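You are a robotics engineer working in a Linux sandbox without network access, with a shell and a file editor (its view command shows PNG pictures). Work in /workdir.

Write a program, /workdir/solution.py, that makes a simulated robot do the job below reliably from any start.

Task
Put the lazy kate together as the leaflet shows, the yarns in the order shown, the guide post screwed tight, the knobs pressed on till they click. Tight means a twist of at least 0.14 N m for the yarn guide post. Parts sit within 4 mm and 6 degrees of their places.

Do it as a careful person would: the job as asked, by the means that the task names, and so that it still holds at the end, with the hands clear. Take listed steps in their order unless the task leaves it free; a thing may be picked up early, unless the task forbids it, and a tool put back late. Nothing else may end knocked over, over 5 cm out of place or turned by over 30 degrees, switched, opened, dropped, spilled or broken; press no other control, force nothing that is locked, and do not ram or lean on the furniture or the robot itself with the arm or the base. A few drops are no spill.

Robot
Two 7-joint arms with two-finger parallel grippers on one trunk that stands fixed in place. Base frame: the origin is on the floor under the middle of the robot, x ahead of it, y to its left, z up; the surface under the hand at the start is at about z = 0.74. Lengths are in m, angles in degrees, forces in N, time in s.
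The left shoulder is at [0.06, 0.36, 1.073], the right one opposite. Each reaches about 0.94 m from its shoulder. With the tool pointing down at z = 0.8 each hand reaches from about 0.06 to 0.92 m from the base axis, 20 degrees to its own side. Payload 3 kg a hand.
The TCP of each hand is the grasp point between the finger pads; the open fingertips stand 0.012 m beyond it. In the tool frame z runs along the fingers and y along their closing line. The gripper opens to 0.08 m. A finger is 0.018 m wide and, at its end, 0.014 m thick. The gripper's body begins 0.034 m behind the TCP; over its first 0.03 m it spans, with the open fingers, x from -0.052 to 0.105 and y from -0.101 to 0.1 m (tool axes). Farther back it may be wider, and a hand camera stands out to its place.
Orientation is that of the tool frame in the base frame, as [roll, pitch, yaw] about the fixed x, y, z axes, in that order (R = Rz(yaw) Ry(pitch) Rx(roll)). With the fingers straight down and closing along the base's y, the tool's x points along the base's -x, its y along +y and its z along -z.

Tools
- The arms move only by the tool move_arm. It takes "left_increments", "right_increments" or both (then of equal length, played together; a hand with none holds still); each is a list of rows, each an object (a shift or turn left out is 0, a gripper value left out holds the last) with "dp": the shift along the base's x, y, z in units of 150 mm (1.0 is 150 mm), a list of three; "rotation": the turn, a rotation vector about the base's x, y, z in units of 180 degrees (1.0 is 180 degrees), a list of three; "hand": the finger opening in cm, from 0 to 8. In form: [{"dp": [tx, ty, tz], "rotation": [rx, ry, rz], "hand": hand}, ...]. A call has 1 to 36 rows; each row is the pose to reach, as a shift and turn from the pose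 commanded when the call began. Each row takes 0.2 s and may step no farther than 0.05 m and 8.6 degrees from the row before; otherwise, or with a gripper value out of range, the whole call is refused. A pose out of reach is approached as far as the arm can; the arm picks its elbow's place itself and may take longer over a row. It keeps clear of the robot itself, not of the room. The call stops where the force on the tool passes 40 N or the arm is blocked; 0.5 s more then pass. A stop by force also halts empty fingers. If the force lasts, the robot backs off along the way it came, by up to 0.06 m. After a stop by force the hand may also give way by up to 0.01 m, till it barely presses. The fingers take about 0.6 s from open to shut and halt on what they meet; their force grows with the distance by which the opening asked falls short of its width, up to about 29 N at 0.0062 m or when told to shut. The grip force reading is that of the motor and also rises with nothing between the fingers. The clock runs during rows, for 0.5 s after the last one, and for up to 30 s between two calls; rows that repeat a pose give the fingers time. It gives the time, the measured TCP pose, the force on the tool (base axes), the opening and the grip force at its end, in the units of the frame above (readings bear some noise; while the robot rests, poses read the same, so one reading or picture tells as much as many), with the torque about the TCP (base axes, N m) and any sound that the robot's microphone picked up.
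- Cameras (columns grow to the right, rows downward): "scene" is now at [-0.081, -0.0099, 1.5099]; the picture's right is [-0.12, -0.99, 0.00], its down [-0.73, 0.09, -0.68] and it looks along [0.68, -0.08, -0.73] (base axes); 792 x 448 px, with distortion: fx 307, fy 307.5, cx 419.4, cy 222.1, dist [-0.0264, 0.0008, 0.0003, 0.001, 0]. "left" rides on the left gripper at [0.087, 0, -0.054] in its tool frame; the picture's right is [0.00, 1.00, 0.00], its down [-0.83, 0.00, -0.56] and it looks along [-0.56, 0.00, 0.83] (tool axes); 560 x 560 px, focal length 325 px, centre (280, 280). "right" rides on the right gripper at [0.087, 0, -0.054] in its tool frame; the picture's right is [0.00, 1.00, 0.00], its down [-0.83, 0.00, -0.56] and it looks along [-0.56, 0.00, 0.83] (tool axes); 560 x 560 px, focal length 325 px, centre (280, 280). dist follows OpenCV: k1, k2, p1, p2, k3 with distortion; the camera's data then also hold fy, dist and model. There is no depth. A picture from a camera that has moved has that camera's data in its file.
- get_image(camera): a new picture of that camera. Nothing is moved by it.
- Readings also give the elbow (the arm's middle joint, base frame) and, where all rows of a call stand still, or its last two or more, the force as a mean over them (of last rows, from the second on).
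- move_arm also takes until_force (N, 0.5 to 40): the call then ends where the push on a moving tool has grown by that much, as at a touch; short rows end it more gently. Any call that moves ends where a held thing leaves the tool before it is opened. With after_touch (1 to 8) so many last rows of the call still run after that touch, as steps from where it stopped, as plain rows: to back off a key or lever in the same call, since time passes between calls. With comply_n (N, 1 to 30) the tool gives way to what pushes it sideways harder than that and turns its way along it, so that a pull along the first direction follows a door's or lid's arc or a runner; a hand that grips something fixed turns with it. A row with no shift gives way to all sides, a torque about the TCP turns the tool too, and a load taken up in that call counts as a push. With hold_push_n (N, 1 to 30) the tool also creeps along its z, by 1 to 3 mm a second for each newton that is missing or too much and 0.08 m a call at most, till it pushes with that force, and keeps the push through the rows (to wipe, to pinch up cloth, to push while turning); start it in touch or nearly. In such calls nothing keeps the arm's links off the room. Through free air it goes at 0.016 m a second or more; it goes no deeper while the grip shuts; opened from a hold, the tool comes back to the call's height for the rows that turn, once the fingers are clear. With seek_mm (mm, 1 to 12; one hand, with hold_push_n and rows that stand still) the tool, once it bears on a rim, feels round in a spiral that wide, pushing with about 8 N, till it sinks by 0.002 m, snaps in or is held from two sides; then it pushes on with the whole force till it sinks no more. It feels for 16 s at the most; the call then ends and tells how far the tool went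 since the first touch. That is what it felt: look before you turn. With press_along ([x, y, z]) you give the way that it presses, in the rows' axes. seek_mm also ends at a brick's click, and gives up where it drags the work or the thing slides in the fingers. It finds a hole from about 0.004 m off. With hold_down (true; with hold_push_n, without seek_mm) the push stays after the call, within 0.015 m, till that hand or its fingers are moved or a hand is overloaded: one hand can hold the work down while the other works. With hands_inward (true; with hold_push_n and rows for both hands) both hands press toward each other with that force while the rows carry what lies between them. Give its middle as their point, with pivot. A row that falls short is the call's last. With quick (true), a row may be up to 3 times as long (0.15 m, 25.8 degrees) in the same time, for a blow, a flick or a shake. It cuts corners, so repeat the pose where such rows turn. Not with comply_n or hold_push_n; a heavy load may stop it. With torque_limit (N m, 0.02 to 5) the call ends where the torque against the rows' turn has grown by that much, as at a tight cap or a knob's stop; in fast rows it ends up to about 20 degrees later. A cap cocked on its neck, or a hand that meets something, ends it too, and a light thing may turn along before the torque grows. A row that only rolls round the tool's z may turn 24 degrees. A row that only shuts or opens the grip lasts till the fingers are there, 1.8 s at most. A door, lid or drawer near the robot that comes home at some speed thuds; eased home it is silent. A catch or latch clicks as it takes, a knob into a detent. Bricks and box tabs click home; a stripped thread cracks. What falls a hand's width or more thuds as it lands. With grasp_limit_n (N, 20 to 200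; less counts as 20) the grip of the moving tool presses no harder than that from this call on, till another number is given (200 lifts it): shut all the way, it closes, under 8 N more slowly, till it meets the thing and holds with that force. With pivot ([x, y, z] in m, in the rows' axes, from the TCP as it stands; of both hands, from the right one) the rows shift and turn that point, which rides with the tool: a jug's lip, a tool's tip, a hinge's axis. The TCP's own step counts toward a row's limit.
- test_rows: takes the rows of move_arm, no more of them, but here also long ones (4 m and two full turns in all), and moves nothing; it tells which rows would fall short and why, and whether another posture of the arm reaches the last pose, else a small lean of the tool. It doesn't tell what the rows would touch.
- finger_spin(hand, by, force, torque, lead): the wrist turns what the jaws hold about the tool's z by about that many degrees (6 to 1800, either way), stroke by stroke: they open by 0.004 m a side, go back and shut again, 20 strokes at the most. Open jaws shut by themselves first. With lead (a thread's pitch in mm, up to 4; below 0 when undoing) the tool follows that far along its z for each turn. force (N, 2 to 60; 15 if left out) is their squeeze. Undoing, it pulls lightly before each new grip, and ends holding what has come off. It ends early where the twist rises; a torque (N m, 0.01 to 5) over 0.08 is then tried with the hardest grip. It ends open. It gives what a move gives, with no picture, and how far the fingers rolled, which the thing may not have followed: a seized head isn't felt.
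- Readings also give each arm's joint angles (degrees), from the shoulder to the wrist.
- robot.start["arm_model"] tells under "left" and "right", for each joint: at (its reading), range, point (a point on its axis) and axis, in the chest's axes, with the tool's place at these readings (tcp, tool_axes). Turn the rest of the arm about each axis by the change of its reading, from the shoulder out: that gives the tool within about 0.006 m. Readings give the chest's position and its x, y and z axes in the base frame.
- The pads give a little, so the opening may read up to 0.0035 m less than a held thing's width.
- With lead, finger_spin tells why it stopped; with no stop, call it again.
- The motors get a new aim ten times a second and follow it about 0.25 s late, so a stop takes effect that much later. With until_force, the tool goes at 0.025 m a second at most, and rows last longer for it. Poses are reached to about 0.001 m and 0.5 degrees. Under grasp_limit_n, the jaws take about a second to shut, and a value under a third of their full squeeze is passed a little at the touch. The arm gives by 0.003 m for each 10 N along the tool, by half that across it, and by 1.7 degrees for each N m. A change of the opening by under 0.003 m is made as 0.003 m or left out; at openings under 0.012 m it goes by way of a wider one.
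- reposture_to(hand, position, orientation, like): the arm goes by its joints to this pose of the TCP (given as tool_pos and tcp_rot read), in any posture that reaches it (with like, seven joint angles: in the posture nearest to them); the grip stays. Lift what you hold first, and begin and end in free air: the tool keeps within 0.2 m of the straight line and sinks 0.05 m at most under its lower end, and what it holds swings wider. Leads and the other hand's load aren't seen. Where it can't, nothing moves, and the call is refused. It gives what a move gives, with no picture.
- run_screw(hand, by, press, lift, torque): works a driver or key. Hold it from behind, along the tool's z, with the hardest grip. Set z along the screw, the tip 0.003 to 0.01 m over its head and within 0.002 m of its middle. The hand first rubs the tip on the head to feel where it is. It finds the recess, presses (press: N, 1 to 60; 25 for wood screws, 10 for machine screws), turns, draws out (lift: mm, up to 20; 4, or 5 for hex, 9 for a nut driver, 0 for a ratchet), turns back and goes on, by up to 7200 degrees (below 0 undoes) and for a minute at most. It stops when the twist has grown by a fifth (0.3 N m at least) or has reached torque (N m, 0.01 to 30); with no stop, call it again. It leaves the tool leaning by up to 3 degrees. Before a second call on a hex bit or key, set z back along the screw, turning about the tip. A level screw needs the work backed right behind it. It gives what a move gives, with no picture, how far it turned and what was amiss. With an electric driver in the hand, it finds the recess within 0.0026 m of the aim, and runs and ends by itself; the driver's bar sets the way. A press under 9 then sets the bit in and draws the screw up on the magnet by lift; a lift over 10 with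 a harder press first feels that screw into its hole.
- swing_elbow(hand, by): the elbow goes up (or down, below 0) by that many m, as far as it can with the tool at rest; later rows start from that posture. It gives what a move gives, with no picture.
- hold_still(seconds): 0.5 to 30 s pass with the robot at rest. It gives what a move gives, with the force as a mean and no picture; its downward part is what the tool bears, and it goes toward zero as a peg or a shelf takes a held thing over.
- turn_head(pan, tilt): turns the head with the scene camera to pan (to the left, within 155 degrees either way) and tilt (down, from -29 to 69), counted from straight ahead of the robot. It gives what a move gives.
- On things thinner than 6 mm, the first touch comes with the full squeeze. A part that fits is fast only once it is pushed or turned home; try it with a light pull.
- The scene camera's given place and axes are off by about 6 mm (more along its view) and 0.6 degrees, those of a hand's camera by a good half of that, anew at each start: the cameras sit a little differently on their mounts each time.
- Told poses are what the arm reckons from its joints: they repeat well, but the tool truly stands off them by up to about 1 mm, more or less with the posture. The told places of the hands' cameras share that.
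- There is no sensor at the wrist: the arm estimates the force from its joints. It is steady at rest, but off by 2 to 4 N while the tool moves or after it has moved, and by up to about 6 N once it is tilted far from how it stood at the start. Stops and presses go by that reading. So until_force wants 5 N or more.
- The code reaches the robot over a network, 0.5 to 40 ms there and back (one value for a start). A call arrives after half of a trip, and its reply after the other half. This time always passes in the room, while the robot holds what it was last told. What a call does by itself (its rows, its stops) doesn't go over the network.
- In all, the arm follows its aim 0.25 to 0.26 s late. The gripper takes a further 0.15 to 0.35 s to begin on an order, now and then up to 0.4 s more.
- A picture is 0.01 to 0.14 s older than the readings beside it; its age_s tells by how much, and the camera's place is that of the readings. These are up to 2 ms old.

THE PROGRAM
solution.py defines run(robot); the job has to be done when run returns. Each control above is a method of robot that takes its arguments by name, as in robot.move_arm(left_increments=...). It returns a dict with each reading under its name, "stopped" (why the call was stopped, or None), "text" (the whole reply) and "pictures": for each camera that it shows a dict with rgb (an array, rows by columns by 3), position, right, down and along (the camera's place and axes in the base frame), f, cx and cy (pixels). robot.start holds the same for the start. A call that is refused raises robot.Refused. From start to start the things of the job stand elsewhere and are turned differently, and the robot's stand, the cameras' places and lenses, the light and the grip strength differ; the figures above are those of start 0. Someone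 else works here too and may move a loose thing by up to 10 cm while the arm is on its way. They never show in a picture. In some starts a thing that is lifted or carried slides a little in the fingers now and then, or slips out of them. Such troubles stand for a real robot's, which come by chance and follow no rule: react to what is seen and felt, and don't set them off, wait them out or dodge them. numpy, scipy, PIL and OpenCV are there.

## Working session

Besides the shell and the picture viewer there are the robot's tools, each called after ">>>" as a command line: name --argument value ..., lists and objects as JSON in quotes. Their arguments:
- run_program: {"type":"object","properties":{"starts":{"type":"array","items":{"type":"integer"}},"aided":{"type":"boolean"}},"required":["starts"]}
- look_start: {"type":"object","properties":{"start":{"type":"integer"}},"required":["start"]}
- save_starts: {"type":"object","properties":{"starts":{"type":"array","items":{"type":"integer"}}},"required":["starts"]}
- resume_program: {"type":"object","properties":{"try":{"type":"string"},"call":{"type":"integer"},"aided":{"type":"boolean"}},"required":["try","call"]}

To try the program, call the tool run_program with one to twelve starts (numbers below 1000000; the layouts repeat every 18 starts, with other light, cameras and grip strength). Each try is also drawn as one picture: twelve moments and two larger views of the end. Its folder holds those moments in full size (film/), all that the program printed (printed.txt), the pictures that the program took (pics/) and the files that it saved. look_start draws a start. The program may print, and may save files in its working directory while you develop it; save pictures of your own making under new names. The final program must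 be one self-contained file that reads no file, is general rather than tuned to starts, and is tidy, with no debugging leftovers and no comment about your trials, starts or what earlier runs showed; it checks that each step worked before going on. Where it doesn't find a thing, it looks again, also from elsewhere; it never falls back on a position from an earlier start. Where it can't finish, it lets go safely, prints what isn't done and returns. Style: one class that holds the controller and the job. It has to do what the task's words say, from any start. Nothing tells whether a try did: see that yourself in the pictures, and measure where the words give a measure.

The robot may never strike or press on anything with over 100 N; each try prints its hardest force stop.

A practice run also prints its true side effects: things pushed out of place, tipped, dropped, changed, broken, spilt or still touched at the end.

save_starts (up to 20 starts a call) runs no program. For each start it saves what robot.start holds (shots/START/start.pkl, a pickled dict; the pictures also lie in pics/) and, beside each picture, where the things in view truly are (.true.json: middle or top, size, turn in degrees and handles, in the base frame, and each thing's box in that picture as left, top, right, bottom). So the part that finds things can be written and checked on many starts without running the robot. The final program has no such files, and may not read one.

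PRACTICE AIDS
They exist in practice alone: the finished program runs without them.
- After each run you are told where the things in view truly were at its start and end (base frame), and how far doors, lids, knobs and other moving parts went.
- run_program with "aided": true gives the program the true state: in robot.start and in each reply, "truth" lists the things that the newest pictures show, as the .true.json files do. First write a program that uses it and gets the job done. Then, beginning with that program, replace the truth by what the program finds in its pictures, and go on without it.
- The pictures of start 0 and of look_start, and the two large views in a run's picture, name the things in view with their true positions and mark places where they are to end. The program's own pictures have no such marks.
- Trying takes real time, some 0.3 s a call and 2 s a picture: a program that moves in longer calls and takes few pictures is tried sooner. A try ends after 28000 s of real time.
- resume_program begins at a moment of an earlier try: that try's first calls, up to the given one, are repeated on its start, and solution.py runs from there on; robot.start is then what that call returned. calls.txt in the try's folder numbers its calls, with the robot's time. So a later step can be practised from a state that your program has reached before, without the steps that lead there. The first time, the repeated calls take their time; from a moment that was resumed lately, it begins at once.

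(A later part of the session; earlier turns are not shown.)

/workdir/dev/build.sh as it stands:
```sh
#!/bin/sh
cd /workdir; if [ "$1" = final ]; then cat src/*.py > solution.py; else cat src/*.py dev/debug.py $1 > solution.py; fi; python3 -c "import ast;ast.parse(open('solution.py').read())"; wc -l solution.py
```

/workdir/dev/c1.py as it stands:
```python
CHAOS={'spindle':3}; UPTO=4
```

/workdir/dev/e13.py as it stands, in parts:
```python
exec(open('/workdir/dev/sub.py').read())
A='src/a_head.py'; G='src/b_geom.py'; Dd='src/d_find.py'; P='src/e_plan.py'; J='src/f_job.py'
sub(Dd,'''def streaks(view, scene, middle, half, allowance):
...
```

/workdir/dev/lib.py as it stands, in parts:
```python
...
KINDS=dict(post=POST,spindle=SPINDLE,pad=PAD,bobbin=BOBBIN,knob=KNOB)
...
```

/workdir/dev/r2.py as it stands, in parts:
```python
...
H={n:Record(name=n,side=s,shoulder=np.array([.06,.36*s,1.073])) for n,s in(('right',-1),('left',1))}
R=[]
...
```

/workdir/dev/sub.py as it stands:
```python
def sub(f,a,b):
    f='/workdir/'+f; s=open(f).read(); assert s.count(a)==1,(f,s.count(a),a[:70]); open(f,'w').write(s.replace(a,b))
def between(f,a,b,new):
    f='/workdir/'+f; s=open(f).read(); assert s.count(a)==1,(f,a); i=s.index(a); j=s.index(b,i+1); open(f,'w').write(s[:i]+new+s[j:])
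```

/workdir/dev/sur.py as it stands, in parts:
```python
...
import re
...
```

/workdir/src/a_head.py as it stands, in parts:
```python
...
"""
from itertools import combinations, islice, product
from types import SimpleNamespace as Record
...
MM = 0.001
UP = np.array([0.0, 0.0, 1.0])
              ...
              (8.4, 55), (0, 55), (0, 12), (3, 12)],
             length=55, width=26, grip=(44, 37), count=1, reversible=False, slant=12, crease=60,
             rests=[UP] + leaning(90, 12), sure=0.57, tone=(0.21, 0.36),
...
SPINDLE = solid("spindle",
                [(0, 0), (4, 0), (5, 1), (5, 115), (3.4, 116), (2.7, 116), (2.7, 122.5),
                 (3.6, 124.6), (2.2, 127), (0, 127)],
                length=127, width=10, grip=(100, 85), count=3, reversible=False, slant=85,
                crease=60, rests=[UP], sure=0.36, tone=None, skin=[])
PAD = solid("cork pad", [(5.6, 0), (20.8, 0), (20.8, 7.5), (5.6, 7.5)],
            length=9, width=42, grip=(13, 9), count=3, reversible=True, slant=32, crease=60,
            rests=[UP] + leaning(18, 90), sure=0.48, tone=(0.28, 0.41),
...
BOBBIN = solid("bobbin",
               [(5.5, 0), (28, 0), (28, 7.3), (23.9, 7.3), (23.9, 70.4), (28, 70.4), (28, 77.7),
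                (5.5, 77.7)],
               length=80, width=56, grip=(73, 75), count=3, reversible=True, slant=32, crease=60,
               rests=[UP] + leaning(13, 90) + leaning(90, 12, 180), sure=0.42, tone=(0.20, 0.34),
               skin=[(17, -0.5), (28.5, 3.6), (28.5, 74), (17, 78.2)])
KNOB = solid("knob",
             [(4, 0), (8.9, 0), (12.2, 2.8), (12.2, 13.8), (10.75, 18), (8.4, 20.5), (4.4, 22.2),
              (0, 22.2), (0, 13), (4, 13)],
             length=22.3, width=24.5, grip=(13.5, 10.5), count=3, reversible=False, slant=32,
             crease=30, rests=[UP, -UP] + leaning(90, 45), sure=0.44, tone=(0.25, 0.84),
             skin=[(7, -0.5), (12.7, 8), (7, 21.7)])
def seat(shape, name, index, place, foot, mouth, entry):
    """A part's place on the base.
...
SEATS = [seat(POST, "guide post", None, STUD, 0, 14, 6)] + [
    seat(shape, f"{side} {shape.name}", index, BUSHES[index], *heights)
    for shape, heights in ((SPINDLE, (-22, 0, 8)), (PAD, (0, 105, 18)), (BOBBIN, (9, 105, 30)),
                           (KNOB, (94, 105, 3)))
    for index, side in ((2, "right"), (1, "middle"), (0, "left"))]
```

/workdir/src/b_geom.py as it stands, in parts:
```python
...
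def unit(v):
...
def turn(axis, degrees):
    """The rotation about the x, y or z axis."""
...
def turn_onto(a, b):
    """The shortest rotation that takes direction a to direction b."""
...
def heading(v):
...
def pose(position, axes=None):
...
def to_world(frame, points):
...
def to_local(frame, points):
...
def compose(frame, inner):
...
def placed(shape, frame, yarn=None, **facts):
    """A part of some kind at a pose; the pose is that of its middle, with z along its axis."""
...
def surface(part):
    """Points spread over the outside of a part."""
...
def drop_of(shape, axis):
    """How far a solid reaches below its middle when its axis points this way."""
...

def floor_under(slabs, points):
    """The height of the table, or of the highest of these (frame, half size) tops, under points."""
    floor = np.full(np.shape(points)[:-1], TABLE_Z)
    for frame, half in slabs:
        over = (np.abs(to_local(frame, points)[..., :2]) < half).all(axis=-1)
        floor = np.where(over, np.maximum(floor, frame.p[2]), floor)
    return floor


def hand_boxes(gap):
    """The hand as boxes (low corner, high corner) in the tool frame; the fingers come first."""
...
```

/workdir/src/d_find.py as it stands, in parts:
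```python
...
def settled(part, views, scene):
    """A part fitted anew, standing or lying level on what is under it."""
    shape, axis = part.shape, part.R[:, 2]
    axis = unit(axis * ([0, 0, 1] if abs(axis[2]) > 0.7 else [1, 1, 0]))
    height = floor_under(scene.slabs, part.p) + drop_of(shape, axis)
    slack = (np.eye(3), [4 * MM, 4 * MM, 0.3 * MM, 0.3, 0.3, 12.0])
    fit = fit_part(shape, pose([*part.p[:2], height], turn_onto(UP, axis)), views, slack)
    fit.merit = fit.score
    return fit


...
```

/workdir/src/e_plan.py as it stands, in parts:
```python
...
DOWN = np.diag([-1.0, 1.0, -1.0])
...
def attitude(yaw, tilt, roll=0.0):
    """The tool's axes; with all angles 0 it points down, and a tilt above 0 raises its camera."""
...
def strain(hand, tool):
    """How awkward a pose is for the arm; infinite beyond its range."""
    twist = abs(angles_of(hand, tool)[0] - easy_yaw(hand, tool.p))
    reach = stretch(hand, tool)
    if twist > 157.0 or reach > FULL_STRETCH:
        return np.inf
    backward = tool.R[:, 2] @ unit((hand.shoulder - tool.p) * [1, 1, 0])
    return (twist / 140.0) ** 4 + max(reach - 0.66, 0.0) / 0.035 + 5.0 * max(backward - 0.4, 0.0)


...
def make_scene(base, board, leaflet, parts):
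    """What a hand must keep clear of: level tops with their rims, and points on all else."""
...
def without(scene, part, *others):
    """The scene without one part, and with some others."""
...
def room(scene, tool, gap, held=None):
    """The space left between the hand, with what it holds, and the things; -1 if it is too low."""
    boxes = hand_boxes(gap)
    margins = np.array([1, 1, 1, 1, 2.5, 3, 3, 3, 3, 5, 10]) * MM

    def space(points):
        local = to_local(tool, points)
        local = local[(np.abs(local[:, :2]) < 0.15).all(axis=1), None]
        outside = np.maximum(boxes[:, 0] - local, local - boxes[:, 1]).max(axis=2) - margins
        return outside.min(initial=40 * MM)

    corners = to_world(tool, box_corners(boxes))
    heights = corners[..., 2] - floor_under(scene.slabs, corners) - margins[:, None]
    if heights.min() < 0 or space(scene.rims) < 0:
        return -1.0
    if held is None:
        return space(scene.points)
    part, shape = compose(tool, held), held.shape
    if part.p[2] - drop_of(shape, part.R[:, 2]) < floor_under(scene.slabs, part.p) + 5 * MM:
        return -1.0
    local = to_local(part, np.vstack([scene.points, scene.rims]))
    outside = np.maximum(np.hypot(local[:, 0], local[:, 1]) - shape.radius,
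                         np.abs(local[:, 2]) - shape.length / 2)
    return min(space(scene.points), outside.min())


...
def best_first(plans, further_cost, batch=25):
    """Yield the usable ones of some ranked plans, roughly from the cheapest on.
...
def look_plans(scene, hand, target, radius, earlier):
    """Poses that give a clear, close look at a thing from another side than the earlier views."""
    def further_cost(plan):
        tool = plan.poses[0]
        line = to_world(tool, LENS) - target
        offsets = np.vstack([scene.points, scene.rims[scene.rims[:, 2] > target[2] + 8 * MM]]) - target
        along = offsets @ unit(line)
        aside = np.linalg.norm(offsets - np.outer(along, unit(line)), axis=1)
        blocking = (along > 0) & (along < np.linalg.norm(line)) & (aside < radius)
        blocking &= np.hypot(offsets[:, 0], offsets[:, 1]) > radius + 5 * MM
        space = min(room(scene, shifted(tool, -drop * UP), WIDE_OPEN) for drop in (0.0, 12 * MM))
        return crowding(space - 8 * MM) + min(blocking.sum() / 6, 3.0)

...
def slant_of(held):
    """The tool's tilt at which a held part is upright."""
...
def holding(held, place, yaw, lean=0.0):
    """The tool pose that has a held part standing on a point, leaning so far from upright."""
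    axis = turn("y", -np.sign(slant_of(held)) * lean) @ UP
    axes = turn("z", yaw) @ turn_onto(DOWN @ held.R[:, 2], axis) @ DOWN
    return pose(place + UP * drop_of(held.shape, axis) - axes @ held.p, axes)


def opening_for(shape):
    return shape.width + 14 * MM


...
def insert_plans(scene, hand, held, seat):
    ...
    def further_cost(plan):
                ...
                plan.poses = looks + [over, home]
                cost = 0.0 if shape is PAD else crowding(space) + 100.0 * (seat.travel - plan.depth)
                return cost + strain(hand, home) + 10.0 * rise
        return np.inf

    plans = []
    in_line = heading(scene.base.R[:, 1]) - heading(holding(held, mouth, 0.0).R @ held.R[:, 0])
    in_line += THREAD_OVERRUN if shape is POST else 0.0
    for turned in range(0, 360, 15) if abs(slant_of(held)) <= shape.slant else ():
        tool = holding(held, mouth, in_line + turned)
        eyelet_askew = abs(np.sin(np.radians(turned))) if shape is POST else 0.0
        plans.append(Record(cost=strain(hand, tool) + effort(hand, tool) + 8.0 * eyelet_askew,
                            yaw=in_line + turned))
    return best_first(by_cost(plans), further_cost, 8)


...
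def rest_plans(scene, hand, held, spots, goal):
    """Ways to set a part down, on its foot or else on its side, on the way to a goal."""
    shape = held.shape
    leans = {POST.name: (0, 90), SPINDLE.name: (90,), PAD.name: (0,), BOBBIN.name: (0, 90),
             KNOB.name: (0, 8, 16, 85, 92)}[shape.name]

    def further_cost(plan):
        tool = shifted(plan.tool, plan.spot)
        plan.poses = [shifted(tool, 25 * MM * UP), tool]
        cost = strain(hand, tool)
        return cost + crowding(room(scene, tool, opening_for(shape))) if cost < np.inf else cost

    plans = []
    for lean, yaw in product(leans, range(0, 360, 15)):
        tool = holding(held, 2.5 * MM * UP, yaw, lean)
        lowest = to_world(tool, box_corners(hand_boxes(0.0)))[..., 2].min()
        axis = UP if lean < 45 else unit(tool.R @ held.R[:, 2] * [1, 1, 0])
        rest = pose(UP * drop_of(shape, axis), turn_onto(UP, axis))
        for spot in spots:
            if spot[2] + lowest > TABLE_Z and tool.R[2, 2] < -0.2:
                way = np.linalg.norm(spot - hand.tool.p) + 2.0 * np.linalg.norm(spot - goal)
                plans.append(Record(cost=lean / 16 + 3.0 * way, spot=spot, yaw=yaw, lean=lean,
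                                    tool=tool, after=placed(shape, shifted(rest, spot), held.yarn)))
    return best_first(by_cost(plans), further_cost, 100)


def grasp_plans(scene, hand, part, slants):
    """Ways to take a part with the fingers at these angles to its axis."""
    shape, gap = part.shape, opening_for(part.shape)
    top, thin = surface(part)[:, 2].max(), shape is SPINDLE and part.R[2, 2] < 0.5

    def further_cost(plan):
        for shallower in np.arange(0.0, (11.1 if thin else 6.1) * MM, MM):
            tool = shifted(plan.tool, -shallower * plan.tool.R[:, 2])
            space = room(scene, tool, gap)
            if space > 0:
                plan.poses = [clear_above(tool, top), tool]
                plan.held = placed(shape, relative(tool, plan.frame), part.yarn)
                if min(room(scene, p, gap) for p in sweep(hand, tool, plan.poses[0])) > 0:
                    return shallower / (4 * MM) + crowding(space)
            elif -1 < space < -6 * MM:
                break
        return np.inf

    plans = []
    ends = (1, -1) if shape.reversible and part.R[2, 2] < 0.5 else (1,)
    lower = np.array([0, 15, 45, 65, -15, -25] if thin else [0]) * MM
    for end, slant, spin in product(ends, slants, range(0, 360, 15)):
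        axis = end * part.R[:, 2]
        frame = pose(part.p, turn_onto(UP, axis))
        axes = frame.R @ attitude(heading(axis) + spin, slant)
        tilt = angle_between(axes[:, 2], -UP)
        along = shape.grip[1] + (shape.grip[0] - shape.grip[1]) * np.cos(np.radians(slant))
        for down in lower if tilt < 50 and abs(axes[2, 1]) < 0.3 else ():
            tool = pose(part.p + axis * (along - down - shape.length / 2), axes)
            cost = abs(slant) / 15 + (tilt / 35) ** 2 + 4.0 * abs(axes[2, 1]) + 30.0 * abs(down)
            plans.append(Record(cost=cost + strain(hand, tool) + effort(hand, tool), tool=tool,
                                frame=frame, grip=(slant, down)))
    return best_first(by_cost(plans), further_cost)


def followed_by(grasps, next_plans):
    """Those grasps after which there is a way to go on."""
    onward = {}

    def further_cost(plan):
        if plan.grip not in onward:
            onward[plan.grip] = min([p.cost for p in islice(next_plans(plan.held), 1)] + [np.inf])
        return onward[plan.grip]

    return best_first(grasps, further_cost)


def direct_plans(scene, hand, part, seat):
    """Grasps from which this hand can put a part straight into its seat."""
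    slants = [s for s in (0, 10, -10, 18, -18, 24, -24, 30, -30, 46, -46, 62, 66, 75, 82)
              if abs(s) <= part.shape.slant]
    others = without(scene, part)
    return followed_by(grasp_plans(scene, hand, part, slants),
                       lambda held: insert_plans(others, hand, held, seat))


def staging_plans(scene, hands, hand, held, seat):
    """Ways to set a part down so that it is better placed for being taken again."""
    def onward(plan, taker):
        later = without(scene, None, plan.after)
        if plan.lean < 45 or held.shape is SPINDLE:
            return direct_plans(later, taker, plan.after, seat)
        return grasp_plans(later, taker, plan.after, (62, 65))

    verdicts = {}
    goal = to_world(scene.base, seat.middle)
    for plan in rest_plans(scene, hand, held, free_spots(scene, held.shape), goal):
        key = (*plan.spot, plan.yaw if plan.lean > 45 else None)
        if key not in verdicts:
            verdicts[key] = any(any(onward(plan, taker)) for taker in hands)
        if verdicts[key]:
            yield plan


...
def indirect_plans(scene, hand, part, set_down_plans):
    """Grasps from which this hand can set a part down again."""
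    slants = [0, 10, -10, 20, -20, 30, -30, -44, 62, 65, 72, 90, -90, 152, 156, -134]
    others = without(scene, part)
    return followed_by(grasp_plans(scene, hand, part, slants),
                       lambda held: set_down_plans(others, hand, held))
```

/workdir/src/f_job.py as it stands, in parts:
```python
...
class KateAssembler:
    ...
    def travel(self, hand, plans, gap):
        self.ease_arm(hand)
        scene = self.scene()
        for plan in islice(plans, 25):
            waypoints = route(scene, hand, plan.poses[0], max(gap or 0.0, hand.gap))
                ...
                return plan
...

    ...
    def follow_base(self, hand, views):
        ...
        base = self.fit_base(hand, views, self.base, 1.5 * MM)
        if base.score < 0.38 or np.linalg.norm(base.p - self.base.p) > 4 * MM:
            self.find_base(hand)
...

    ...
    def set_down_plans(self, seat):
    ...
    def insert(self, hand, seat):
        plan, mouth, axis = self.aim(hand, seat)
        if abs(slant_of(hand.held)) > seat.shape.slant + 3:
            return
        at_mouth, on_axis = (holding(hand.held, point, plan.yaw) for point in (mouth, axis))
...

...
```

```bash
cd /workdir && python3 dev/r2.py
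```

```text
Counter({None: 253, 'the arm is stretched': 109, 'joint 2, 5 at its end (1 is at the shoulder)': 21, 'joint 5 at its end (1 is at the shoulder)': 17, "the arm would meet the robot's body": 17, 'joint 2, 7 at its end (1 is at the shoulder)': 12, 'joint 5, 7 at its end (1 is at the shoulder)': 10, 'joint 2, 6 at its end (1 is at the shoulder)': 5, 'joint 2 at its end (1 is at the shoulder)': 2, 'joint 6, 7 at its end (1 is at the shoulder)': 1, 'joint 7 at its end (1 is at the shoulder)': 1})
left [0.55 0.   0.89] yaw-heading from -195
   1 70/90 65/90 90 90 90 90 90 90/85 65/55 55/50 55/45 60/50 75/65 90 90 90
   -1 55/50 55/45 60/50 80/65 90 90 90 90 90 90 65/90 75/90 85/90 90 90 90
left [0.62 0.1  0.89] yaw-heading from -195
   1 70/90 65/90 90 90 90 90 90 90/75 60/55 50/45 50/45 55/50 70/60 90 90 90
   -1 50/45 50/45 55/50 70/60 90 90 90 90 90 90 65/90 75/90 85/90 90 90 90
left [0.72 0.05 0.89] yaw-heading from -195
   1 70/90 70/90 90 90 90 90 65/50 35/25 25/20 20/15 20/15 25/15 30/20 45/35 90/80 90
   -1 20/15 20/15 25/15 30/20 45/35 90/80 90 90 90 90 70/90 90 85/90 90 90 65/50
left [ 0.7  -0.12  0.89] yaw-heading from -195
   1 75/-5 70/-5 90/-5 90/-5 90/-5 65/-5 10/-5 5/-5 5/-5 5/-5 5/-5 5/-5 5/-5 5/-5 25/-5 90/-5
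   -1 5/-5 5/-5 5/-5 5/-5 5/-5 20/-5 90/-5 90/-5 90/-5 90/-5 70/-5 90/-5 90/-5 90/-5 60/-5 10/-5
left [0.6  0.25 0.79] yaw-heading from -195
   1 60/90 55/90 90 90 90 90 90 90 80/75 70/65 70/60 75/65 90/85 90 90 90
   -1 70/65 70/60 75/65 90/85 90 90 90 90 90 90 55/90 65/90 85/90 85/90 90 90
left [0.45 0.3  0.76] yaw-heading from -195
   1 50/90 45/90 90 90 90 90 90 90 90 90 90 90 90 90 90 90
   -1 90 90 90 90 90 90 90 90 90 90 45/90 60/90 85/90 85/90 90 90
left [0.76 0.25 0.79] yaw-heading from -195
   1 65/90 60/90 90 90 90 90 65/55 40/30 30/25 25/20 25/20 30/20 35/25 50/40 90/75 90
   -1 25/20 25/20 30/20 35/25 50/40 90/75 90 90 90 90 60/90 85/90 80/90 85/90 90 65/55
left [0.52 0.05 0.79] yaw-heading from -195
   1 60/90 55/90 90 90 90 90 90 90 80/70 70/60 65/60 75/65 90/80 90 90 90
   -1 70/60 65/60 75/65 90/80 90 90 90 90 90 90 55/90 65/90 85/90 85/90 90 90
left [0.62 0.05 0.79] yaw-heading from -195
   1 60/90 60/90 90 90 90 90 90 70/60 50/45 45/40 45/35 45/40 60/50 80/70 90 90
   -1 45/40 45/35 45/40 60/50 80/70 90 90 90 90 90 60/90 80/90 75/90 85/90 90 90
left [0.42 0.05 0.76] yaw-heading from -195
   1 55/90 50/90 85/90 85/90 90 90 90 90 90 90/85 90/85 90 90 90 90 90
   -1 90/85 90/85 90 90 90 90 90 90 90 90 50/90 55/90 65/90 70/90 75/90 85/90
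left [ 0.55 -0.1   0.89] yaw-heading from -195
   1 70/90 65/90 90 90 90 90 90 60/50 45/35 35/30 35/30 40/30 50/40 80/65 90 90
   -1 35/30 35/30 40/30 50/40 80/65 90 90 90 90 90 65/90 90 85/90 90 90 90
left [0.5  0.36 0.89] yaw-heading from -195
   1 65/90 60/90 90 90 90 90 90 90 90 90 90 90 90 90 90 90
   -1 90 90 90 90 90 90 90 90 90 90 60/90 75/90 90 90 90 90
left [0.66 0.36 0.76] yaw-heading from -195
   1 60/90 55/90 90 90 90 90 90 80/70 60/55 55/45 55/45 55/50 70/60 90/85 90 90
   -1 55/45 55/45 55/50 70/60 90/85 90 90 90 90 90 55/90 60/90 75/90 85/90 90 90
left [0.35 0.2  0.76] yaw-heading from -195
   1 40/90 40/90 80/90 75/90 85/90 90 90 90 90 90 90 90 90 90 90 90
   -1 90 90 90 90 90 90 90 90 90 65/90 40/90 60/90 55/90 70/90 70/90 75/90
```

```bash
cd /workdir && cat > dev/r3.py <<'E'
exec(open('/workdir/dev/r2.py').read().split("if __name__")[0])
h=H['left']; S=[]
for n,p,yaw,sg,mx,mine,why in R:
    for t in range(0,min(mine,mx+15)+1,5):
        tool=pose(p,attitude(yaw,sg*t)); z=tool.R[:,2]; line=tool.p-.207*z-h.shoulder
        side=unit(np.cross(UP,line)); above=unit(np.cross(line,side))
        S.append((z@above,abs(z@side),t<=mx,t))
S=np.array(S)
for a in(0,.2,.3,.4,.5,.6):
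    for b in(.15,.22,.3):
        bad=S[:,0]-a*S[:,1]+b>0
        print(a,b,'missed',int((~bad&(S[:,2]==0)).sum()),'lost',int((bad&(S[:,2]==1)).sum()),end=' | ')
    print()
print(len(S),(S[:,2]==0).sum())
E
python3 dev/r3.py; cat dev/k6.py; cat dev/lib.py | head -40
```

```text
0 0.15 missed 17 lost 541 | 0 0.22 missed 13 lost 715 | 0 0.3 missed 8 lost 963 | 
0.2 0.15 missed 31 lost 258 | 0.2 0.22 missed 22 lost 365 | 0.2 0.3 missed 19 lost 529 | 
0.3 0.15 missed 40 lost 197 | 0.3 0.22 missed 30 lost 283 | 0.3 0.3 missed 23 lost 381 | 
0.4 0.15 missed 53 lost 153 | 0.4 0.22 missed 37 lost 202 | 0.4 0.3 missed 31 lost 311 | 
0.5 0.15 missed 74 lost 120 | 0.5 0.22 missed 50 lost 161 | 0.5 0.3 missed 36 lost 236 | 
0.6 0.15 missed 89 lost 97 | 0.6 0.22 missed 63 lost 129 | 0.6 0.3 missed 48 lost 192 | 
6862 201
exec(open('/workdir/dev/sur.py').read())
import time
def hands(): return [Record(name=n,side=s,shoulder=np.array([.06,.36*s,1.073]),tool=pose([.45,.3*s,1.0],DOWN),held=None) for n,s in(('right',-1),('left',1))]
for run,n,seat in [('015_start10',62,3),('015_start4',61,2),('015_start17',80,3),('014_start8',62,3),('015_start4',55,3),('013_start113',44,1)]:
    vs=[pk(f'runs/{run}/v{k:03d}.pk') for k in(n-1,n)]; sc=pkscene(vs[1].d)
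    t=[t for t in vs[1].d['truth'] if 'spindle' in t['name'] and t['tilt']>45][-1]; c=np.array(t['centre'])
    g=list(lying_spindles(vs[1],sc,c,(.06,.06),0)) or [p for p in sc.parts if p.shape is SPINDLE and p.R[2,2]<.5]
    t0=time.time(); r,l=refit_part(g[0],vs,sc); print(run,t['tilt'],'err',((r.p-c)*1000).round(1),r.R[:,2].round(2),'s%.2f lead %.2f'%(r.score,l),'%.1fs'%(time.time()-t0))
    sc=make_scene(sc.base,sc.board,sc.leaflet,[p for p in sc.parts if np.linalg.norm(p.p-c)>.03]+[r]); H=hands(); S=SEATS[seat]
    for h in H:
        t0=time.time(); d=list(islice(direct_plans(sc,h,r,S),1)); t1=time.time()
        i=[] if d else list(islice(indirect_plans(sc,h,r,lambda s,hh,held:staging_plans(s,H,hh,held,S)),1))
        print('   ',h.name,[(k,p.grip,round(p.cost,1),(p.held.p*1000).round(0)) for k,L in(('direct',d),('indirect',i)) for p in L],'%.1fs %.1fs'%(t1-t0,time.time()-t1))
import pickle,glob,sys,os,json
src=''.join(open(f).read() for f in sorted(glob.glob('/workdir/src/*.py')))
exec(compile(src,'solution','exec'))
from PIL import Image
KINDS=dict(post=POST,spindle=SPINDLE,pad=PAD,bobbin=BOBBIN,knob=KNOB)
ST=[0,1,2,3,5,6,9,11,12,13,14,16]
def D(s): return f'/workdir/runs/010_start{s}/'
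def ld(f): return pickle.load(open(f,'rb'))
def mounts(s): return ld(D(s)+'mount.pk')
def vw(f,mount):
    d=ld(f); v=make_view(d['pic'],mount); v.raw=d['pic']['rgb']; v.last=d['last']; return v
def draw(view,edges_of,ps,size=200,half=None,col=(0,255,0)):
    pts,_=edges_of(to_local(ps,view.camera.p)); pts=to_world(ps,pts); uv=project(view,pts)
    c=(uv.max(0)+uv.min(0))/2; half=half or (uv.max(0)-uv.min(0)).max()*0.65
    s=size/(2*half); M=np.array([[s,0,size/2-s*c[0]],[0,s,size/2-s*c[1]]])
    im=cv2.warpAffine(view.raw,M,(size,size),flags=cv2.INTER_CUBIC)
    for q,ok in zip(uv@M[:,:2].T+M[:,2],in_sight(view,pts)):
        if ok: cv2.circle(im,(int(round(q[0]*4)),int(round(q[1]*4))),2,col,-1,cv2.LINE_8,2)
    return im
def txt(im,t,y=12): cv2.putText(im,t,(2,y),0,0.38,(255,255,255),1,cv2.LINE_AA); return im
def sheet(ims,cols,out='/workdir/dev/o.png'):
    h=max(i.shape[0] for i in ims); w=max(i.shape[1] for i in ims)
    M=np.zeros((-(-len(ims)//cols)*h,cols*w,3),np.uint8)
    for i,a in enumerate(ims): M[i//cols*h:i//cols*h+a.shape[0],i%cols*w:i%cols*w+a.shape[1]]=a
    Image.fromarray(M).save(out)
def vwm(f,M):
    d=ld(f); h=d.get('hand') or ('left' if '_left' in f else 'right'); v=vw(f,M[h]); l=v.last
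    v.tool=pose(l[h+'_tool_pos'],Rotation.from_euler('xyz',l[h+'_tcp_rot'],degrees=True).as_matrix())
    for c in box_corners(hand_boxes(l[h+'_finger_gap'])[:5]): mask_out(v,to_world(v.tool,c))
    return v
NAME={'steel':'spindle','cork':'pad','end':'knob','yarn':'post','red':'bobbin','blue':'bobbin','white':'bobbin'}
def truth_pose(t,b):
    c=np.array(t['centre']); k=NAME[t['name'].split()[0]]; tl=np.radians(t['tilt'])
    if k=='post': a=t['yaw']-90
    elif t['tilt']==90: a=t.get('ax',0)
    else:
        d=c[:2]-b[:2]-[0.02,0]; a=(0 if d[0]>0 else 180) if abs(d[0])-0.155>abs(d[1])-0.4 else (90 if d[1]>0 else -90)
    ax=np.array([np.sin(tl)*np.cos(np.radians(a)),np.sin(tl)*np.sin(np.radians(a)),np.cos(tl)])
    return k,pose(c-(ax*0.010 if k=="post" else 0),turn_onto(UP,ax))
def near_sets(s):
```

```bash
cd /workdir && python3 - <<'E'
exec(open('dev/sub.py').read())
P='src/e_plan.py'
sub(P,'''    backward = tool.R[:, 2] @''','''    line = tool.p - 0.207 * tool.R[:, 2] - hand.shoulder
    side = unit(np.cross(UP, line))
    if tool.R[:, 2] @ unit(np.cross(line, side)) > 0.3 * abs(tool.R[:, 2] @ side) - 0.22:
        return np.inf       # the wrist would have to bend over backward
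    backward = tool.R[:, 2] @''')
sub(P,'''    axis = turn("y", -np.sign(slant_of(held)) * lean) @ UP
    axes = turn("z", yaw) @ turn_onto(DOWN @ held.R[:, 2], axis) @ DOWN
''','''    hanging = DOWN @ held.R[:, 2]
    axis = turn("z", heading(hanging)) @ turn("y", lean) @ UP
    axes = turn("z", yaw) @ turn_onto(hanging, axis) @ DOWN
''')
sub(P,"    for turned in range(0, 360, 15) if abs(slant_of(held)) <= shape.slant else ():","    for turned in range(0, 360, 15) if fit_to_insert(held) else ():")
sub(P,"def opening_for(",'''def fit_to_insert(held):
    return abs(slant_of(held)) < held.shape.slant and abs(held.R[1, 2]) < 0.2


def opening_for(''')
sub('src/f_job.py',"        if abs(slant_of(hand.held)) > seat.shape.slant + 3:\n","        if not fit_to_insert(hand.held):\n")
sub(P,"KNOB.name: (0, 8, 16, 85, 92)}","KNOB.name: (0, 8, 16, 85, 92, 180)}")
sub(P,"        axis = UP if lean < 45 else unit(tool.R @ held.R[:, 2] * [1, 1, 0])\n","        axis = at_rest(tool.R @ held.R[:, 2])\n")
sub('src/d_find.py','''    shape, axis = part.shape, part.R[:, 2]
    axis = unit(axis * ([0, 0, 1] if abs(axis[2]) > 0.7 else [1, 1, 0]))
''','''    shape, axis = part.shape, at_rest(part.R[:, 2])
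''')
sub('src/b_geom.py',"def floor_under(",'''def at_rest(axis):
    """The upright or level direction that is nearest to an axis."""
    return unit(axis * ([0, 0, 1] if abs(axis[2]) > 0.7 else [1, 1, 0]))


def floor_under(''')
between(P,"def grasp_plans(","    shape, gap = part.shape",'''def grasp_plans(scene, hand, part, slants, as_ball=False):
    """Ways to take a part with the fingers at these angles to its axis, or to the vertical."""
''')
sub(P,'''    ends = (1, -1) if shape.reversible and part.R[2, 2] < 0.5 else (1,)
''','''    ends = (0, 180) if shape.reversible and part.R[2, 2] < 0.5 else (0,)
''')
sub(P,'''        axis = end * part.R[:, 2]
        frame = pose(part.p, turn_onto(UP, axis))
        axes = frame.R @ attitude(heading(axis) + spin, slant)
''','''        frame = pose(part.p, part.R @ turn("x", end))
        axis = UP if as_ball else frame.R[:, 2]
        axes = turn_onto(UP, axis) @ attitude(heading(axis) + spin, slant)
''')
sub(P,"frame=frame, grip=(slant, down)))","frame=frame))")
between(P,"    def further_cost(plan):\n        if plan.grip not in","    return best_first(grasps",'''    def further_cost(plan):
        grip = (*np.round(plan.held.R[:, 2], 2), *np.round(plan.held.p / (10 * MM)))
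        if grip not in onward:
            onward[grip] = min([p.cost for p in islice(next_plans(plan.held), 1)] + [np.inf])
        return onward[grip]

''')
sub(P,'''    slants = [s for s in (0, 10, -10, 18, -18, 24, -24, 30, -30, 46, -46, 62, 66, 75, 82)
              if abs(s) <= part.shape.slant]
''','''    slants = [s for s in (0, 10, -10, 18, -18, 24, -24, 30, -30, 46, -46, 62, 66, 75, 82)
              if abs(s) < part.shape.slant - 3]
''')
sub(P,'''        if plan.lean < 45 or held.shape is SPINDLE:
            return direct_plans(later, taker, plan.after, seat)
        return grasp_plans(later, taker, plan.after, (62, 65))
''','''        if plan.lean < held.shape.slant + 30:
            return direct_plans(later, taker, plan.after, seat)
        return grasp_plans(later, taker, plan.after, (plan.lean - 28, plan.lean - 25))
''')
sub(P,"key = (*plan.spot, plan.yaw if plan.lean > 45 else None)","key = (*plan.spot, *np.round(plan.after.R[:, 2], 1))")
between(P,"    slants = [0, 10, -10, 20, -20, 30, -30, -44, 62","\0" if 0 else "                       lambda held: set_down_plans(others, hand, held))",'''    slants = [0, 10, -10, 20, -20, 30, -30, -44, 62, 65, 72, 90, -90, 152, 156, -134, 180]
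    grasps = grasp_plans(scene, hand, part, slants)
    if part.shape is KNOB and abs(part.R[2, 2]) < 0.5:
        grasps = chain(grasps, grasp_plans(scene, hand, part, (0, 15, -15), as_ball=True))
    others = without(scene, part)
    return followed_by(grasps,@@''')
sub(P,"@@                       lambda"," lambda")
H='src/a_head.py'
sub(H,"import combinations","import chain, combinations")
sub(H,"reversible=False, slant=12,","reversible=False, slant=15,")
sub(H,"reversible=False, slant=85,","reversible=False, slant=87,")
sub(H,"grip=(13, 9), count=3, reversible=True, slant=32,","grip=(13, 9), count=3, reversible=True, slant=35,")
sub(H,"grip=(73, 75), count=3, reversible=True, slant=32,","grip=(73, 75), count=3, reversible=True, slant=35,")
sub(H,"count=3, reversible=False, slant=32,","count=3, reversible=False, slant=87,")
sub('src/f_job.py',"islice(plans, 25)","islice(plans, 60)")
E
cat > dev/mc.py <<'E'
exec(open('/workdir/dev/lib.py').read())
import time
def world(rng,nseat):
    b=np.array([rng.choice([.575,.575,.625,.675]),rng.choice([-.12,-.07,-.02,.03]),.7775]); base=pose(b); board=pose(b+[.02,0,-.0295])
    leaf=pose([b[0]+.295,b[1]+rng.uniform(-.03,.03),.874],turn('y',-60))
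    return base,board,leaf,[placed(s.shape,compose(base,pose(s.middle))) for s in SEATS[:nseat]]
def hands(): return [Record(name=n,side=s,shoulder=np.array([.06,.36*s,1.073]),tool=pose([.45,.3*s,1.0],DOWN),held=None) for n,s in(('right',-1),('left',1))]
def drop(rng,shape,sc,axis):
    while 1:
        p=sc.base.p+[rng.uniform(-.2,.2),rng.uniform(-.3,.35),0]; p[2]=floor_under(sc.slabs,p)+drop_of(shape,axis)
        part=placed(shape,pose(p,turn_onto(UP,axis))); S=surface(part)
        if (S[:,2]<floor_under(sc.slabs,S)-.002).any() or np.linalg.norm(S[:,None]-sc.points,axis=2).min()<.004 or (to_local(sc.leaflet,S)[:,2]<0).any() and abs(p[1]-sc.leaflet.p[1])<.21: continue
        if any(q.shape is BOBBIN and np.linalg.norm((q.p-p)[:2])<.03+shape.radius for q in sc.parts): continue
        ends=to_world(part,np.outer([-.3,.3],UP*shape.length))
        if abs(axis[2])<.5 and np.ptp(floor_under(sc.slabs,ends))>.002: continue
        return part
def solve(sc0,part,seat):
    steps=[]; H=hands()
    for k in range(4):
        sc=without(sc0,None,part)
        d=[(p.cost,p,h) for h in H for p in islice(direct_plans(sc,h,part,seat),1)]
        if d: c,p,h=min(d,key=lambda x:x[0]); return steps+[f'D{slant_of(p.held):.0f}({c:.0f})']
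        st=lambda s,hh,held:staging_plans(s,H,hh,held,seat)
        d=[(p.cost,p,h) for h in H for p in islice(indirect_plans(sc,h,part,st),1)]
        if not d: return steps+['FAIL']
        c,p,h=min(d,key=lambda x:x[0]); q=next(st(sc0,h,p.held)); steps.append(f'{slant_of(p.held):.0f}{"b" if abs(p.held.R[1,2])>.2 else ""}>{q.lean}'); part=q.after
    return steps+['LOOP']
if __name__=='__main__':
    kind,tilt,seed,n=sys.argv[1],float(sys.argv[2]),int(sys.argv[3]),int(sys.argv[4]); shape=KINDS[kind]; out=[]
    for i in range(seed,seed+n):
        rng=np.random.default_rng(i); k=rng.choice([j for j,s in enumerate(SEATS) if s.shape is shape]); sc=make_scene(*world(rng,k))
        a=rng.uniform(0,360); part=drop(rng,shape,sc,turn('z',a)@turn('y',tilt)@UP); t0=time.time(); r=solve(sc,part,SEATS[k])
        if r[-1] in('FAIL','LOOP'): print(i,SEATS[k].name,'base',sc.base.p[:2],'rel',((part.p-sc.base.p)*1000).round(),'az',round(a),r,'%.0fs'%(time.time()-t0),flush=True)
        else: out.append(' '.join(r)+(f' {time.time()-t0:.0f}s' if time.time()-t0>25 else ''))
    print(kind,tilt,len(out),'of',n,'; '.join(out))
E
(timeout 550 python3 dev/mc.py knob 90 0 40 > dev/m1.out 2>&1 &  timeout 550 python3 dev/mc.py knob 180 0 14 > dev/m2.out 2>&1; wait); cat dev/m1.out dev/m2.out
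```

```text
14 right knob base [ 0.675 -0.02 ] rel [57. 56. 12.] az 310 ['FAIL'] 0s
4 left knob base [0.675 0.03 ] rel [ 43. -55.  11.] az 29 ['FAIL'] 0s
6 middle knob base [ 0.625 -0.02 ] rel [195. 111. -26.] az 135 ['FAIL'] 0s
9 middle knob base [0.675 0.03 ] rel [144. 297. -18.] az 280 ['FAIL'] 0s
knob 180.0 11 of 14 152>92 D66(11); 180>180 -134>92 D62(13) 29s; 152>85 D66(10); 152>85 D75(11) 28s; 152>85 D82(13); -134>92 D75(12); 180>180 152>85 D66(10) 26s; 152>180 152>85 D75(12) 46s; -134>92 D-46(9) 31s; 152>85 D-46(9); 152>92 D82(12) 34s
```

```bash
cd /workdir && python3 - <<'E'
exec(open('dev/sub.py').read())
P='src/e_plan.py'
sub(P,"152, 156, -134, 180]","152, 156, -134]")
sub(P,"    if part.shape is KNOB and abs(part.R[2, 2]) < 0.5:","    if part.shape is KNOB and part.R[2, 2] < 0.5:")
sub(P,"(0, 15, -15), as_ball=True","(0, 12, -12, 24, -24), as_ball=True")
E
(timeout 1500 python3 dev/mc.py knob 90 0 25 > dev/m1.out 2>&1 &  timeout 1500 python3 dev/mc.py knob 90 25 25 > dev/m2.out 2>&1; wait); cat dev/m1.out dev/m2.out
```

```text
Still running in the background as job /tmp/bash_jobs.1000/41cd8ddd8f36 (pid 6275).
```

```bash
cd /workdir && cat dev/m1.out dev/m2.out; python3 -m cProfile -s cumtime dev/mc.py knob 90 0 2 | head -40 | cut -c1-140
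```

```text
14 right knob base [ 0.675 -0.02 ] rel [57. 56. 12.] az 310 ['FAIL'] 1s
knob 90.0 24 of 25 78b>85 D-46(9); 90>16 D-18(4); 78b>85 D-46(9); D66(9); -90b>85 D82(11) 43s; D-46(9); 78b>85 D-46(9); D-46(10); -90b>85 D82(10) 33s; -90b>85 D62(10); -90b>85 D82(10) 77s; D66(10); -90b>85 D62(10) 111s; 90b>85 D-46(9) 47s; -90b>85 D82(10) 43s; D62(11); 90b>85 D-46(9) 68s; -90b>85 D82(11); -90b>85 D62(11) 139s; D66(9); D75(10); D-46(9); -90b>85 D82(11) 52s; D62(9)
41 middle knob base [0.675 0.03 ] rel [140. -73. -17.] az 298 ['FAIL'] 0s
knob 90.0 24 of 25 D-46(9); -90b>85 D62(10) 28s; D-46(9); 90>16 D-10(3) 154s; 90b>85 D62(10) 77s; D62(9); D62(9); 90b>85 D66(9); 78b>85 D62(9); 90>16 D-18(5) 85s; D66(10); D62(10); 78b>85 D-46(9); -90b>85 D82(11) 31s; D62(10); -90b>85 D62(10); 90b>85 D75(11) 52s; 78b>85 D-46(9); D66(10); -90>85 D82(11) 45s; 90>16 D-10(3) 38s; D-46(9); 90b>85 D66(10) 81s; D62(9)
knob 90.0 2 of 2 78b>85 D-46(9); 90>16 D-18(4) 27s
         12060830 function calls (11850064 primitive calls) in 35.379 seconds

   Ordered by: cumulative time

   ncalls  tottime  percall  cumtime  percall filename:lineno(function)
    537/1    0.008    0.000   35.380   35.380 {built-in method builtins.exec}
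        1    0.001    0.001   35.380   35.380 mc.py:1(<module>)
        2    0.003    0.001   34.524   17.262 mc.py:17(solve)
134935/31866    0.112    0.000   32.215    0.001 {built-in method builtins.sorted}
   362/40    0.001    0.000   32.200    0.805 solution:1044(by_cost)
97996/14548    0.117    0.000   32.181    0.002 solution:1045(<genexpr>)
   501/32    0.001    0.000   32.152    1.005 solution:1048(best_first)
 2490/311    0.050    0.000   32.151    0.103 solution:1053(usable)
   188/91    0.007    0.000   28.202    0.310 solution:1240(further_cost)
       28    0.131    0.005   27.157    0.970 solution:1258(staging_plans)
    18553    0.428    0.000   24.030    0.001 solution:995(room)
    21841    7.408    0.000   21.197    0.001 solution:1000(space)
  374/136    0.001    0.000   16.954    0.125 {built-in method builtins.any}
       58    0.001    0.000   16.954    0.292 solution:1271(<genexpr>)
      788    0.037    0.000   14.109    0.018 solution:1133(further_cost)
   341441   13.996    0.000   13.996    0.000 {method 'reduce' of 'numpy.ufunc' objects}
16484/12746    0.013    0.000   12.700    0.001 {built-in method builtins.min}
    23005    0.025    0.000   12.276    0.001 {method 'max' of 'numpy.ndarray' objects}
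    23005    0.011    0.000   12.252    0.001 _methods.py:41(_amax)
     4274    0.023    0.000   11.020    0.003 solution:1143(<genexpr>)
     5724    0.033    0.000    6.881    0.001 solution:1181(further_cost)
     1860    0.041    0.000    5.205    0.003 solution:1206(further_cost)
       81    0.000    0.000    4.862    0.060 {built-in method builtins.next}
       50    0.181    0.004    3.431    0.069 solution:1201(grasp_plans)
       42    0.002    0.000    3.337    0.079 solution:1249(direct_plans)
       34    0.000    0.000    2.953    0.087 solution:1260(onward)
       14    0.472    0.034    2.649    0.189 solution:1175(rest_plans)
    24085    0.314    0.000    2.572    0.000 solution:138(turn_onto)
   394108    1.224    0.000    2.232    0.000 _linalg.py:2623(norm)
    44855    0.661    0.000    2.136    0.000 numeric.py:1556(cross)
       73    0.004    0.000    1.925    0.026 __init__.py:1(<module>)
    11092    0.176    0.000    1.765    0.000 solution:912(strain)
     1210    0.003    0.000    1.670    0.001 solution:1213(<genexpr>)
   134565    0.356    0.000    1.338    0.000 numeric.py:1482(moveaxis)
```

```bash
cd /workdir && python3 - <<'E'
exec(open('dev/sub.py').read())
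P='src/e_plan.py'
between(P,"    def space(points):","    corners = to_world(tool, box_corners",'''    def space(points):
        x, y, z = local = tool.R.T @ (points - tool.p).T
        local = local[:, None, (np.abs(x) < 0.15) & (np.abs(y) < 0.15) & (z < 55 * MM)]
        outside = np.maximum(low[..., None] - local, local - high[..., None]).max(axis=0)
        return (outside - margins[:, None]).min(initial=40 * MM)

''')
sub(P,"    boxes = hand_boxes(gap)\n","    boxes = hand_boxes(gap)\n    low, high = boxes[:, 0].T, boxes[:, 1].T\n")
sub('src/f_job.py','''        if base.score < 0.38 or np''','''        if base.count < 40:
            return
        if base.score < 0.38 or np''')
E
grep -h "  base " runs/017_*/printed.txt | sed 's/.* n//' | sort -n | sed -n '1p;5p;50p'
time python3 dev/mc.py knob 90 0 2
(for k in "spindle 90 0 30" "pad 0 0 30" "knob 0 0 30"; do timeout 900 python3 dev/mc.py $k; done > dev/m1.out 2>&1 &  for k in "bobbin 90 0 20" "post 90 0 16" "post 0 0 10" "bobbin 0 0 20"; do timeout 900 python3 dev/mc.py $k; done > dev/m2.out 2>&1; wait); cut -c1-420 dev/m1.out dev/m2.out
```

```text
114
149
195
knob 90.0 2 of 2 78b>85 D-46(9); 90>16 D-18(4)
9 middle spindle base [0.675 0.03 ] rel [144. 297. -24.] az 280 ['FAIL'] 0s
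29 left spindle base [ 0.575 -0.02 ] rel [-148. -287.  -32.] az 95 ['FAIL'] 0s
spindle 90.0 28 of 30 D75(10); D75(13); -90>90 D75(11); D75(10); -90>90 D-46(8); D75(12); -90>90 D75(12); D75(12); 90>90 D82(11); -90>90 D62(9); D75(11); -90>90 D-46(10); D75(12); -90>90 D75(11); D75(13); D75(12); D-46(11); -90>90 D75(11); -90>90 D-46(11); D75(10); -90>90 D82(13); D75(11); -90>90 D82(13); D75(12); D75(12); D82(12); D75(12); D75(16)
pad 0.0 30 of 30 D0(2); D0(3); D-10(3); D0(2); D-18(4); D0(2); D0(2); D0(2); D0(2); D0(2); D0(2); D0(2); D0(2); D0(2); D-10(4); D0(2); D0(2); D0(2); D10(4); D0(2); D0(2); D-18(5); D0(2); D-10(3); D0(2); D0(2); D0(2); D-18(5); D0(2); D0(4)
4 left knob base [0.675 0.03 ] rel [ 43. -55.  11.] az 29 ['FAIL'] 1s
14 right knob base [ 0.675 -0.02 ] rel [57. 56. 11.] az 310 ['FAIL'] 1s
knob 0.0 28 of 30 D0(2); D0(5); D-10(4); D0(2); D0(2); D-10(4); D0(2); D0(2); D0(3); D0(2); D0(2); D0(2); D0(2); D0(3); D0(2); D0(2); D-10(3); D0(2); D0(2); D-18(6); D0(2); D-10(4); D0(2); D0(2); D0(3); D-18(5); D0(2); D0(2)
8 left bobbin base [ 0.575 -0.12 ] rel [148. -46.  -1.] az 284 ['FAIL'] 0s
bobbin 90.0 19 of 20 62>0 D0(2); -90>90 62>0 D0(2); 62>0 D0(2); 62>0 D0(2); 62>0 D0(2); -44>0 D0(2); 62>0 D0(2); -44>0 D0(2); -44>0 D0(2); 62>0 D0(2); -90>90 62>0 D0(2); 62>0 D0(2); -44>0 D0(2); -44>0 D0(2); 62>0 D0(2); -44>0 D0(2); 72>0 D0(2); 62>0 D0(2); 62>0 D0(2)
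2 guide post base [ 0.675 -0.07 ] rel [-163.   90.  -24.] az 293 ['FAIL'] 0s
7 guide post base [ 0.675 -0.02 ] rel [-110. -105.  -16.] az 279 ['FAIL'] 0s
10 guide post base [0.675 0.03 ] rel [137. -23. -16.] az 298 ['FAIL'] 0s
post 90.0 13 of 16 72>0 D0(3); 62>0 D0(3); 62>0 D0(3); 72>0 D0(3); 62>0 D0(3); 62>0 D0(3); 62>0 D0(3); 62>0 D0(3); 62>0 D0(2); -44>0 D0(3); 62>0 D0(3); 62>0 D0(3); 62>0 D0(3)
post 0.0 10 of 10 D0(3); D0(2); D0(3); D0(3); D0(3); D0(3); D0(2); D0(3); D0(3); D0(3)
bobbin 0.0 20 of 20 D0(2); D-10(3); D0(2); D0(2); D-18(4); D0(2); D0(2); D0(2); D0(2); D0(2); D0(2); D0(2); D0(2); D0(1); D0(2); D0(2); D0(2); D0(2); D0(2); D0(2)
real	0m16.359s
user	0m16.307s
sys	0m0.080s
```

```bash
cd /workdir && python3 - <<'E'
exec(open('dev/sub.py').read())
P='src/e_plan.py'
sub(P,"    top, thin = surface(part)[:, 2].max(), shape is SPINDLE and part.R[2, 2] < 0.5\n","    top, lying = surface(part)[:, 2].max(), abs(part.R[2, 2]) < 0.5\n    thin = lying and shape is SPINDLE\n")
sub(P,"np.arange(0.0, (11.1 if thin else 6.1) * MM, MM)","MM * np.arange(12 if thin else 9 if lying else 7)")
sub(P,"(0, 180) if shape.reversible and part.R[2, 2] < 0.5 else (0,)","(0, 180) if shape.reversible and lying else (0,)")
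E
echo "CHAOS={'guide post':1,'cork pad':1,'bobbin':1,'knob':3}; UPTO=13" > dev/c1.py; dev/build.sh dev/c1.py
```

```text
2038 solution.py
```

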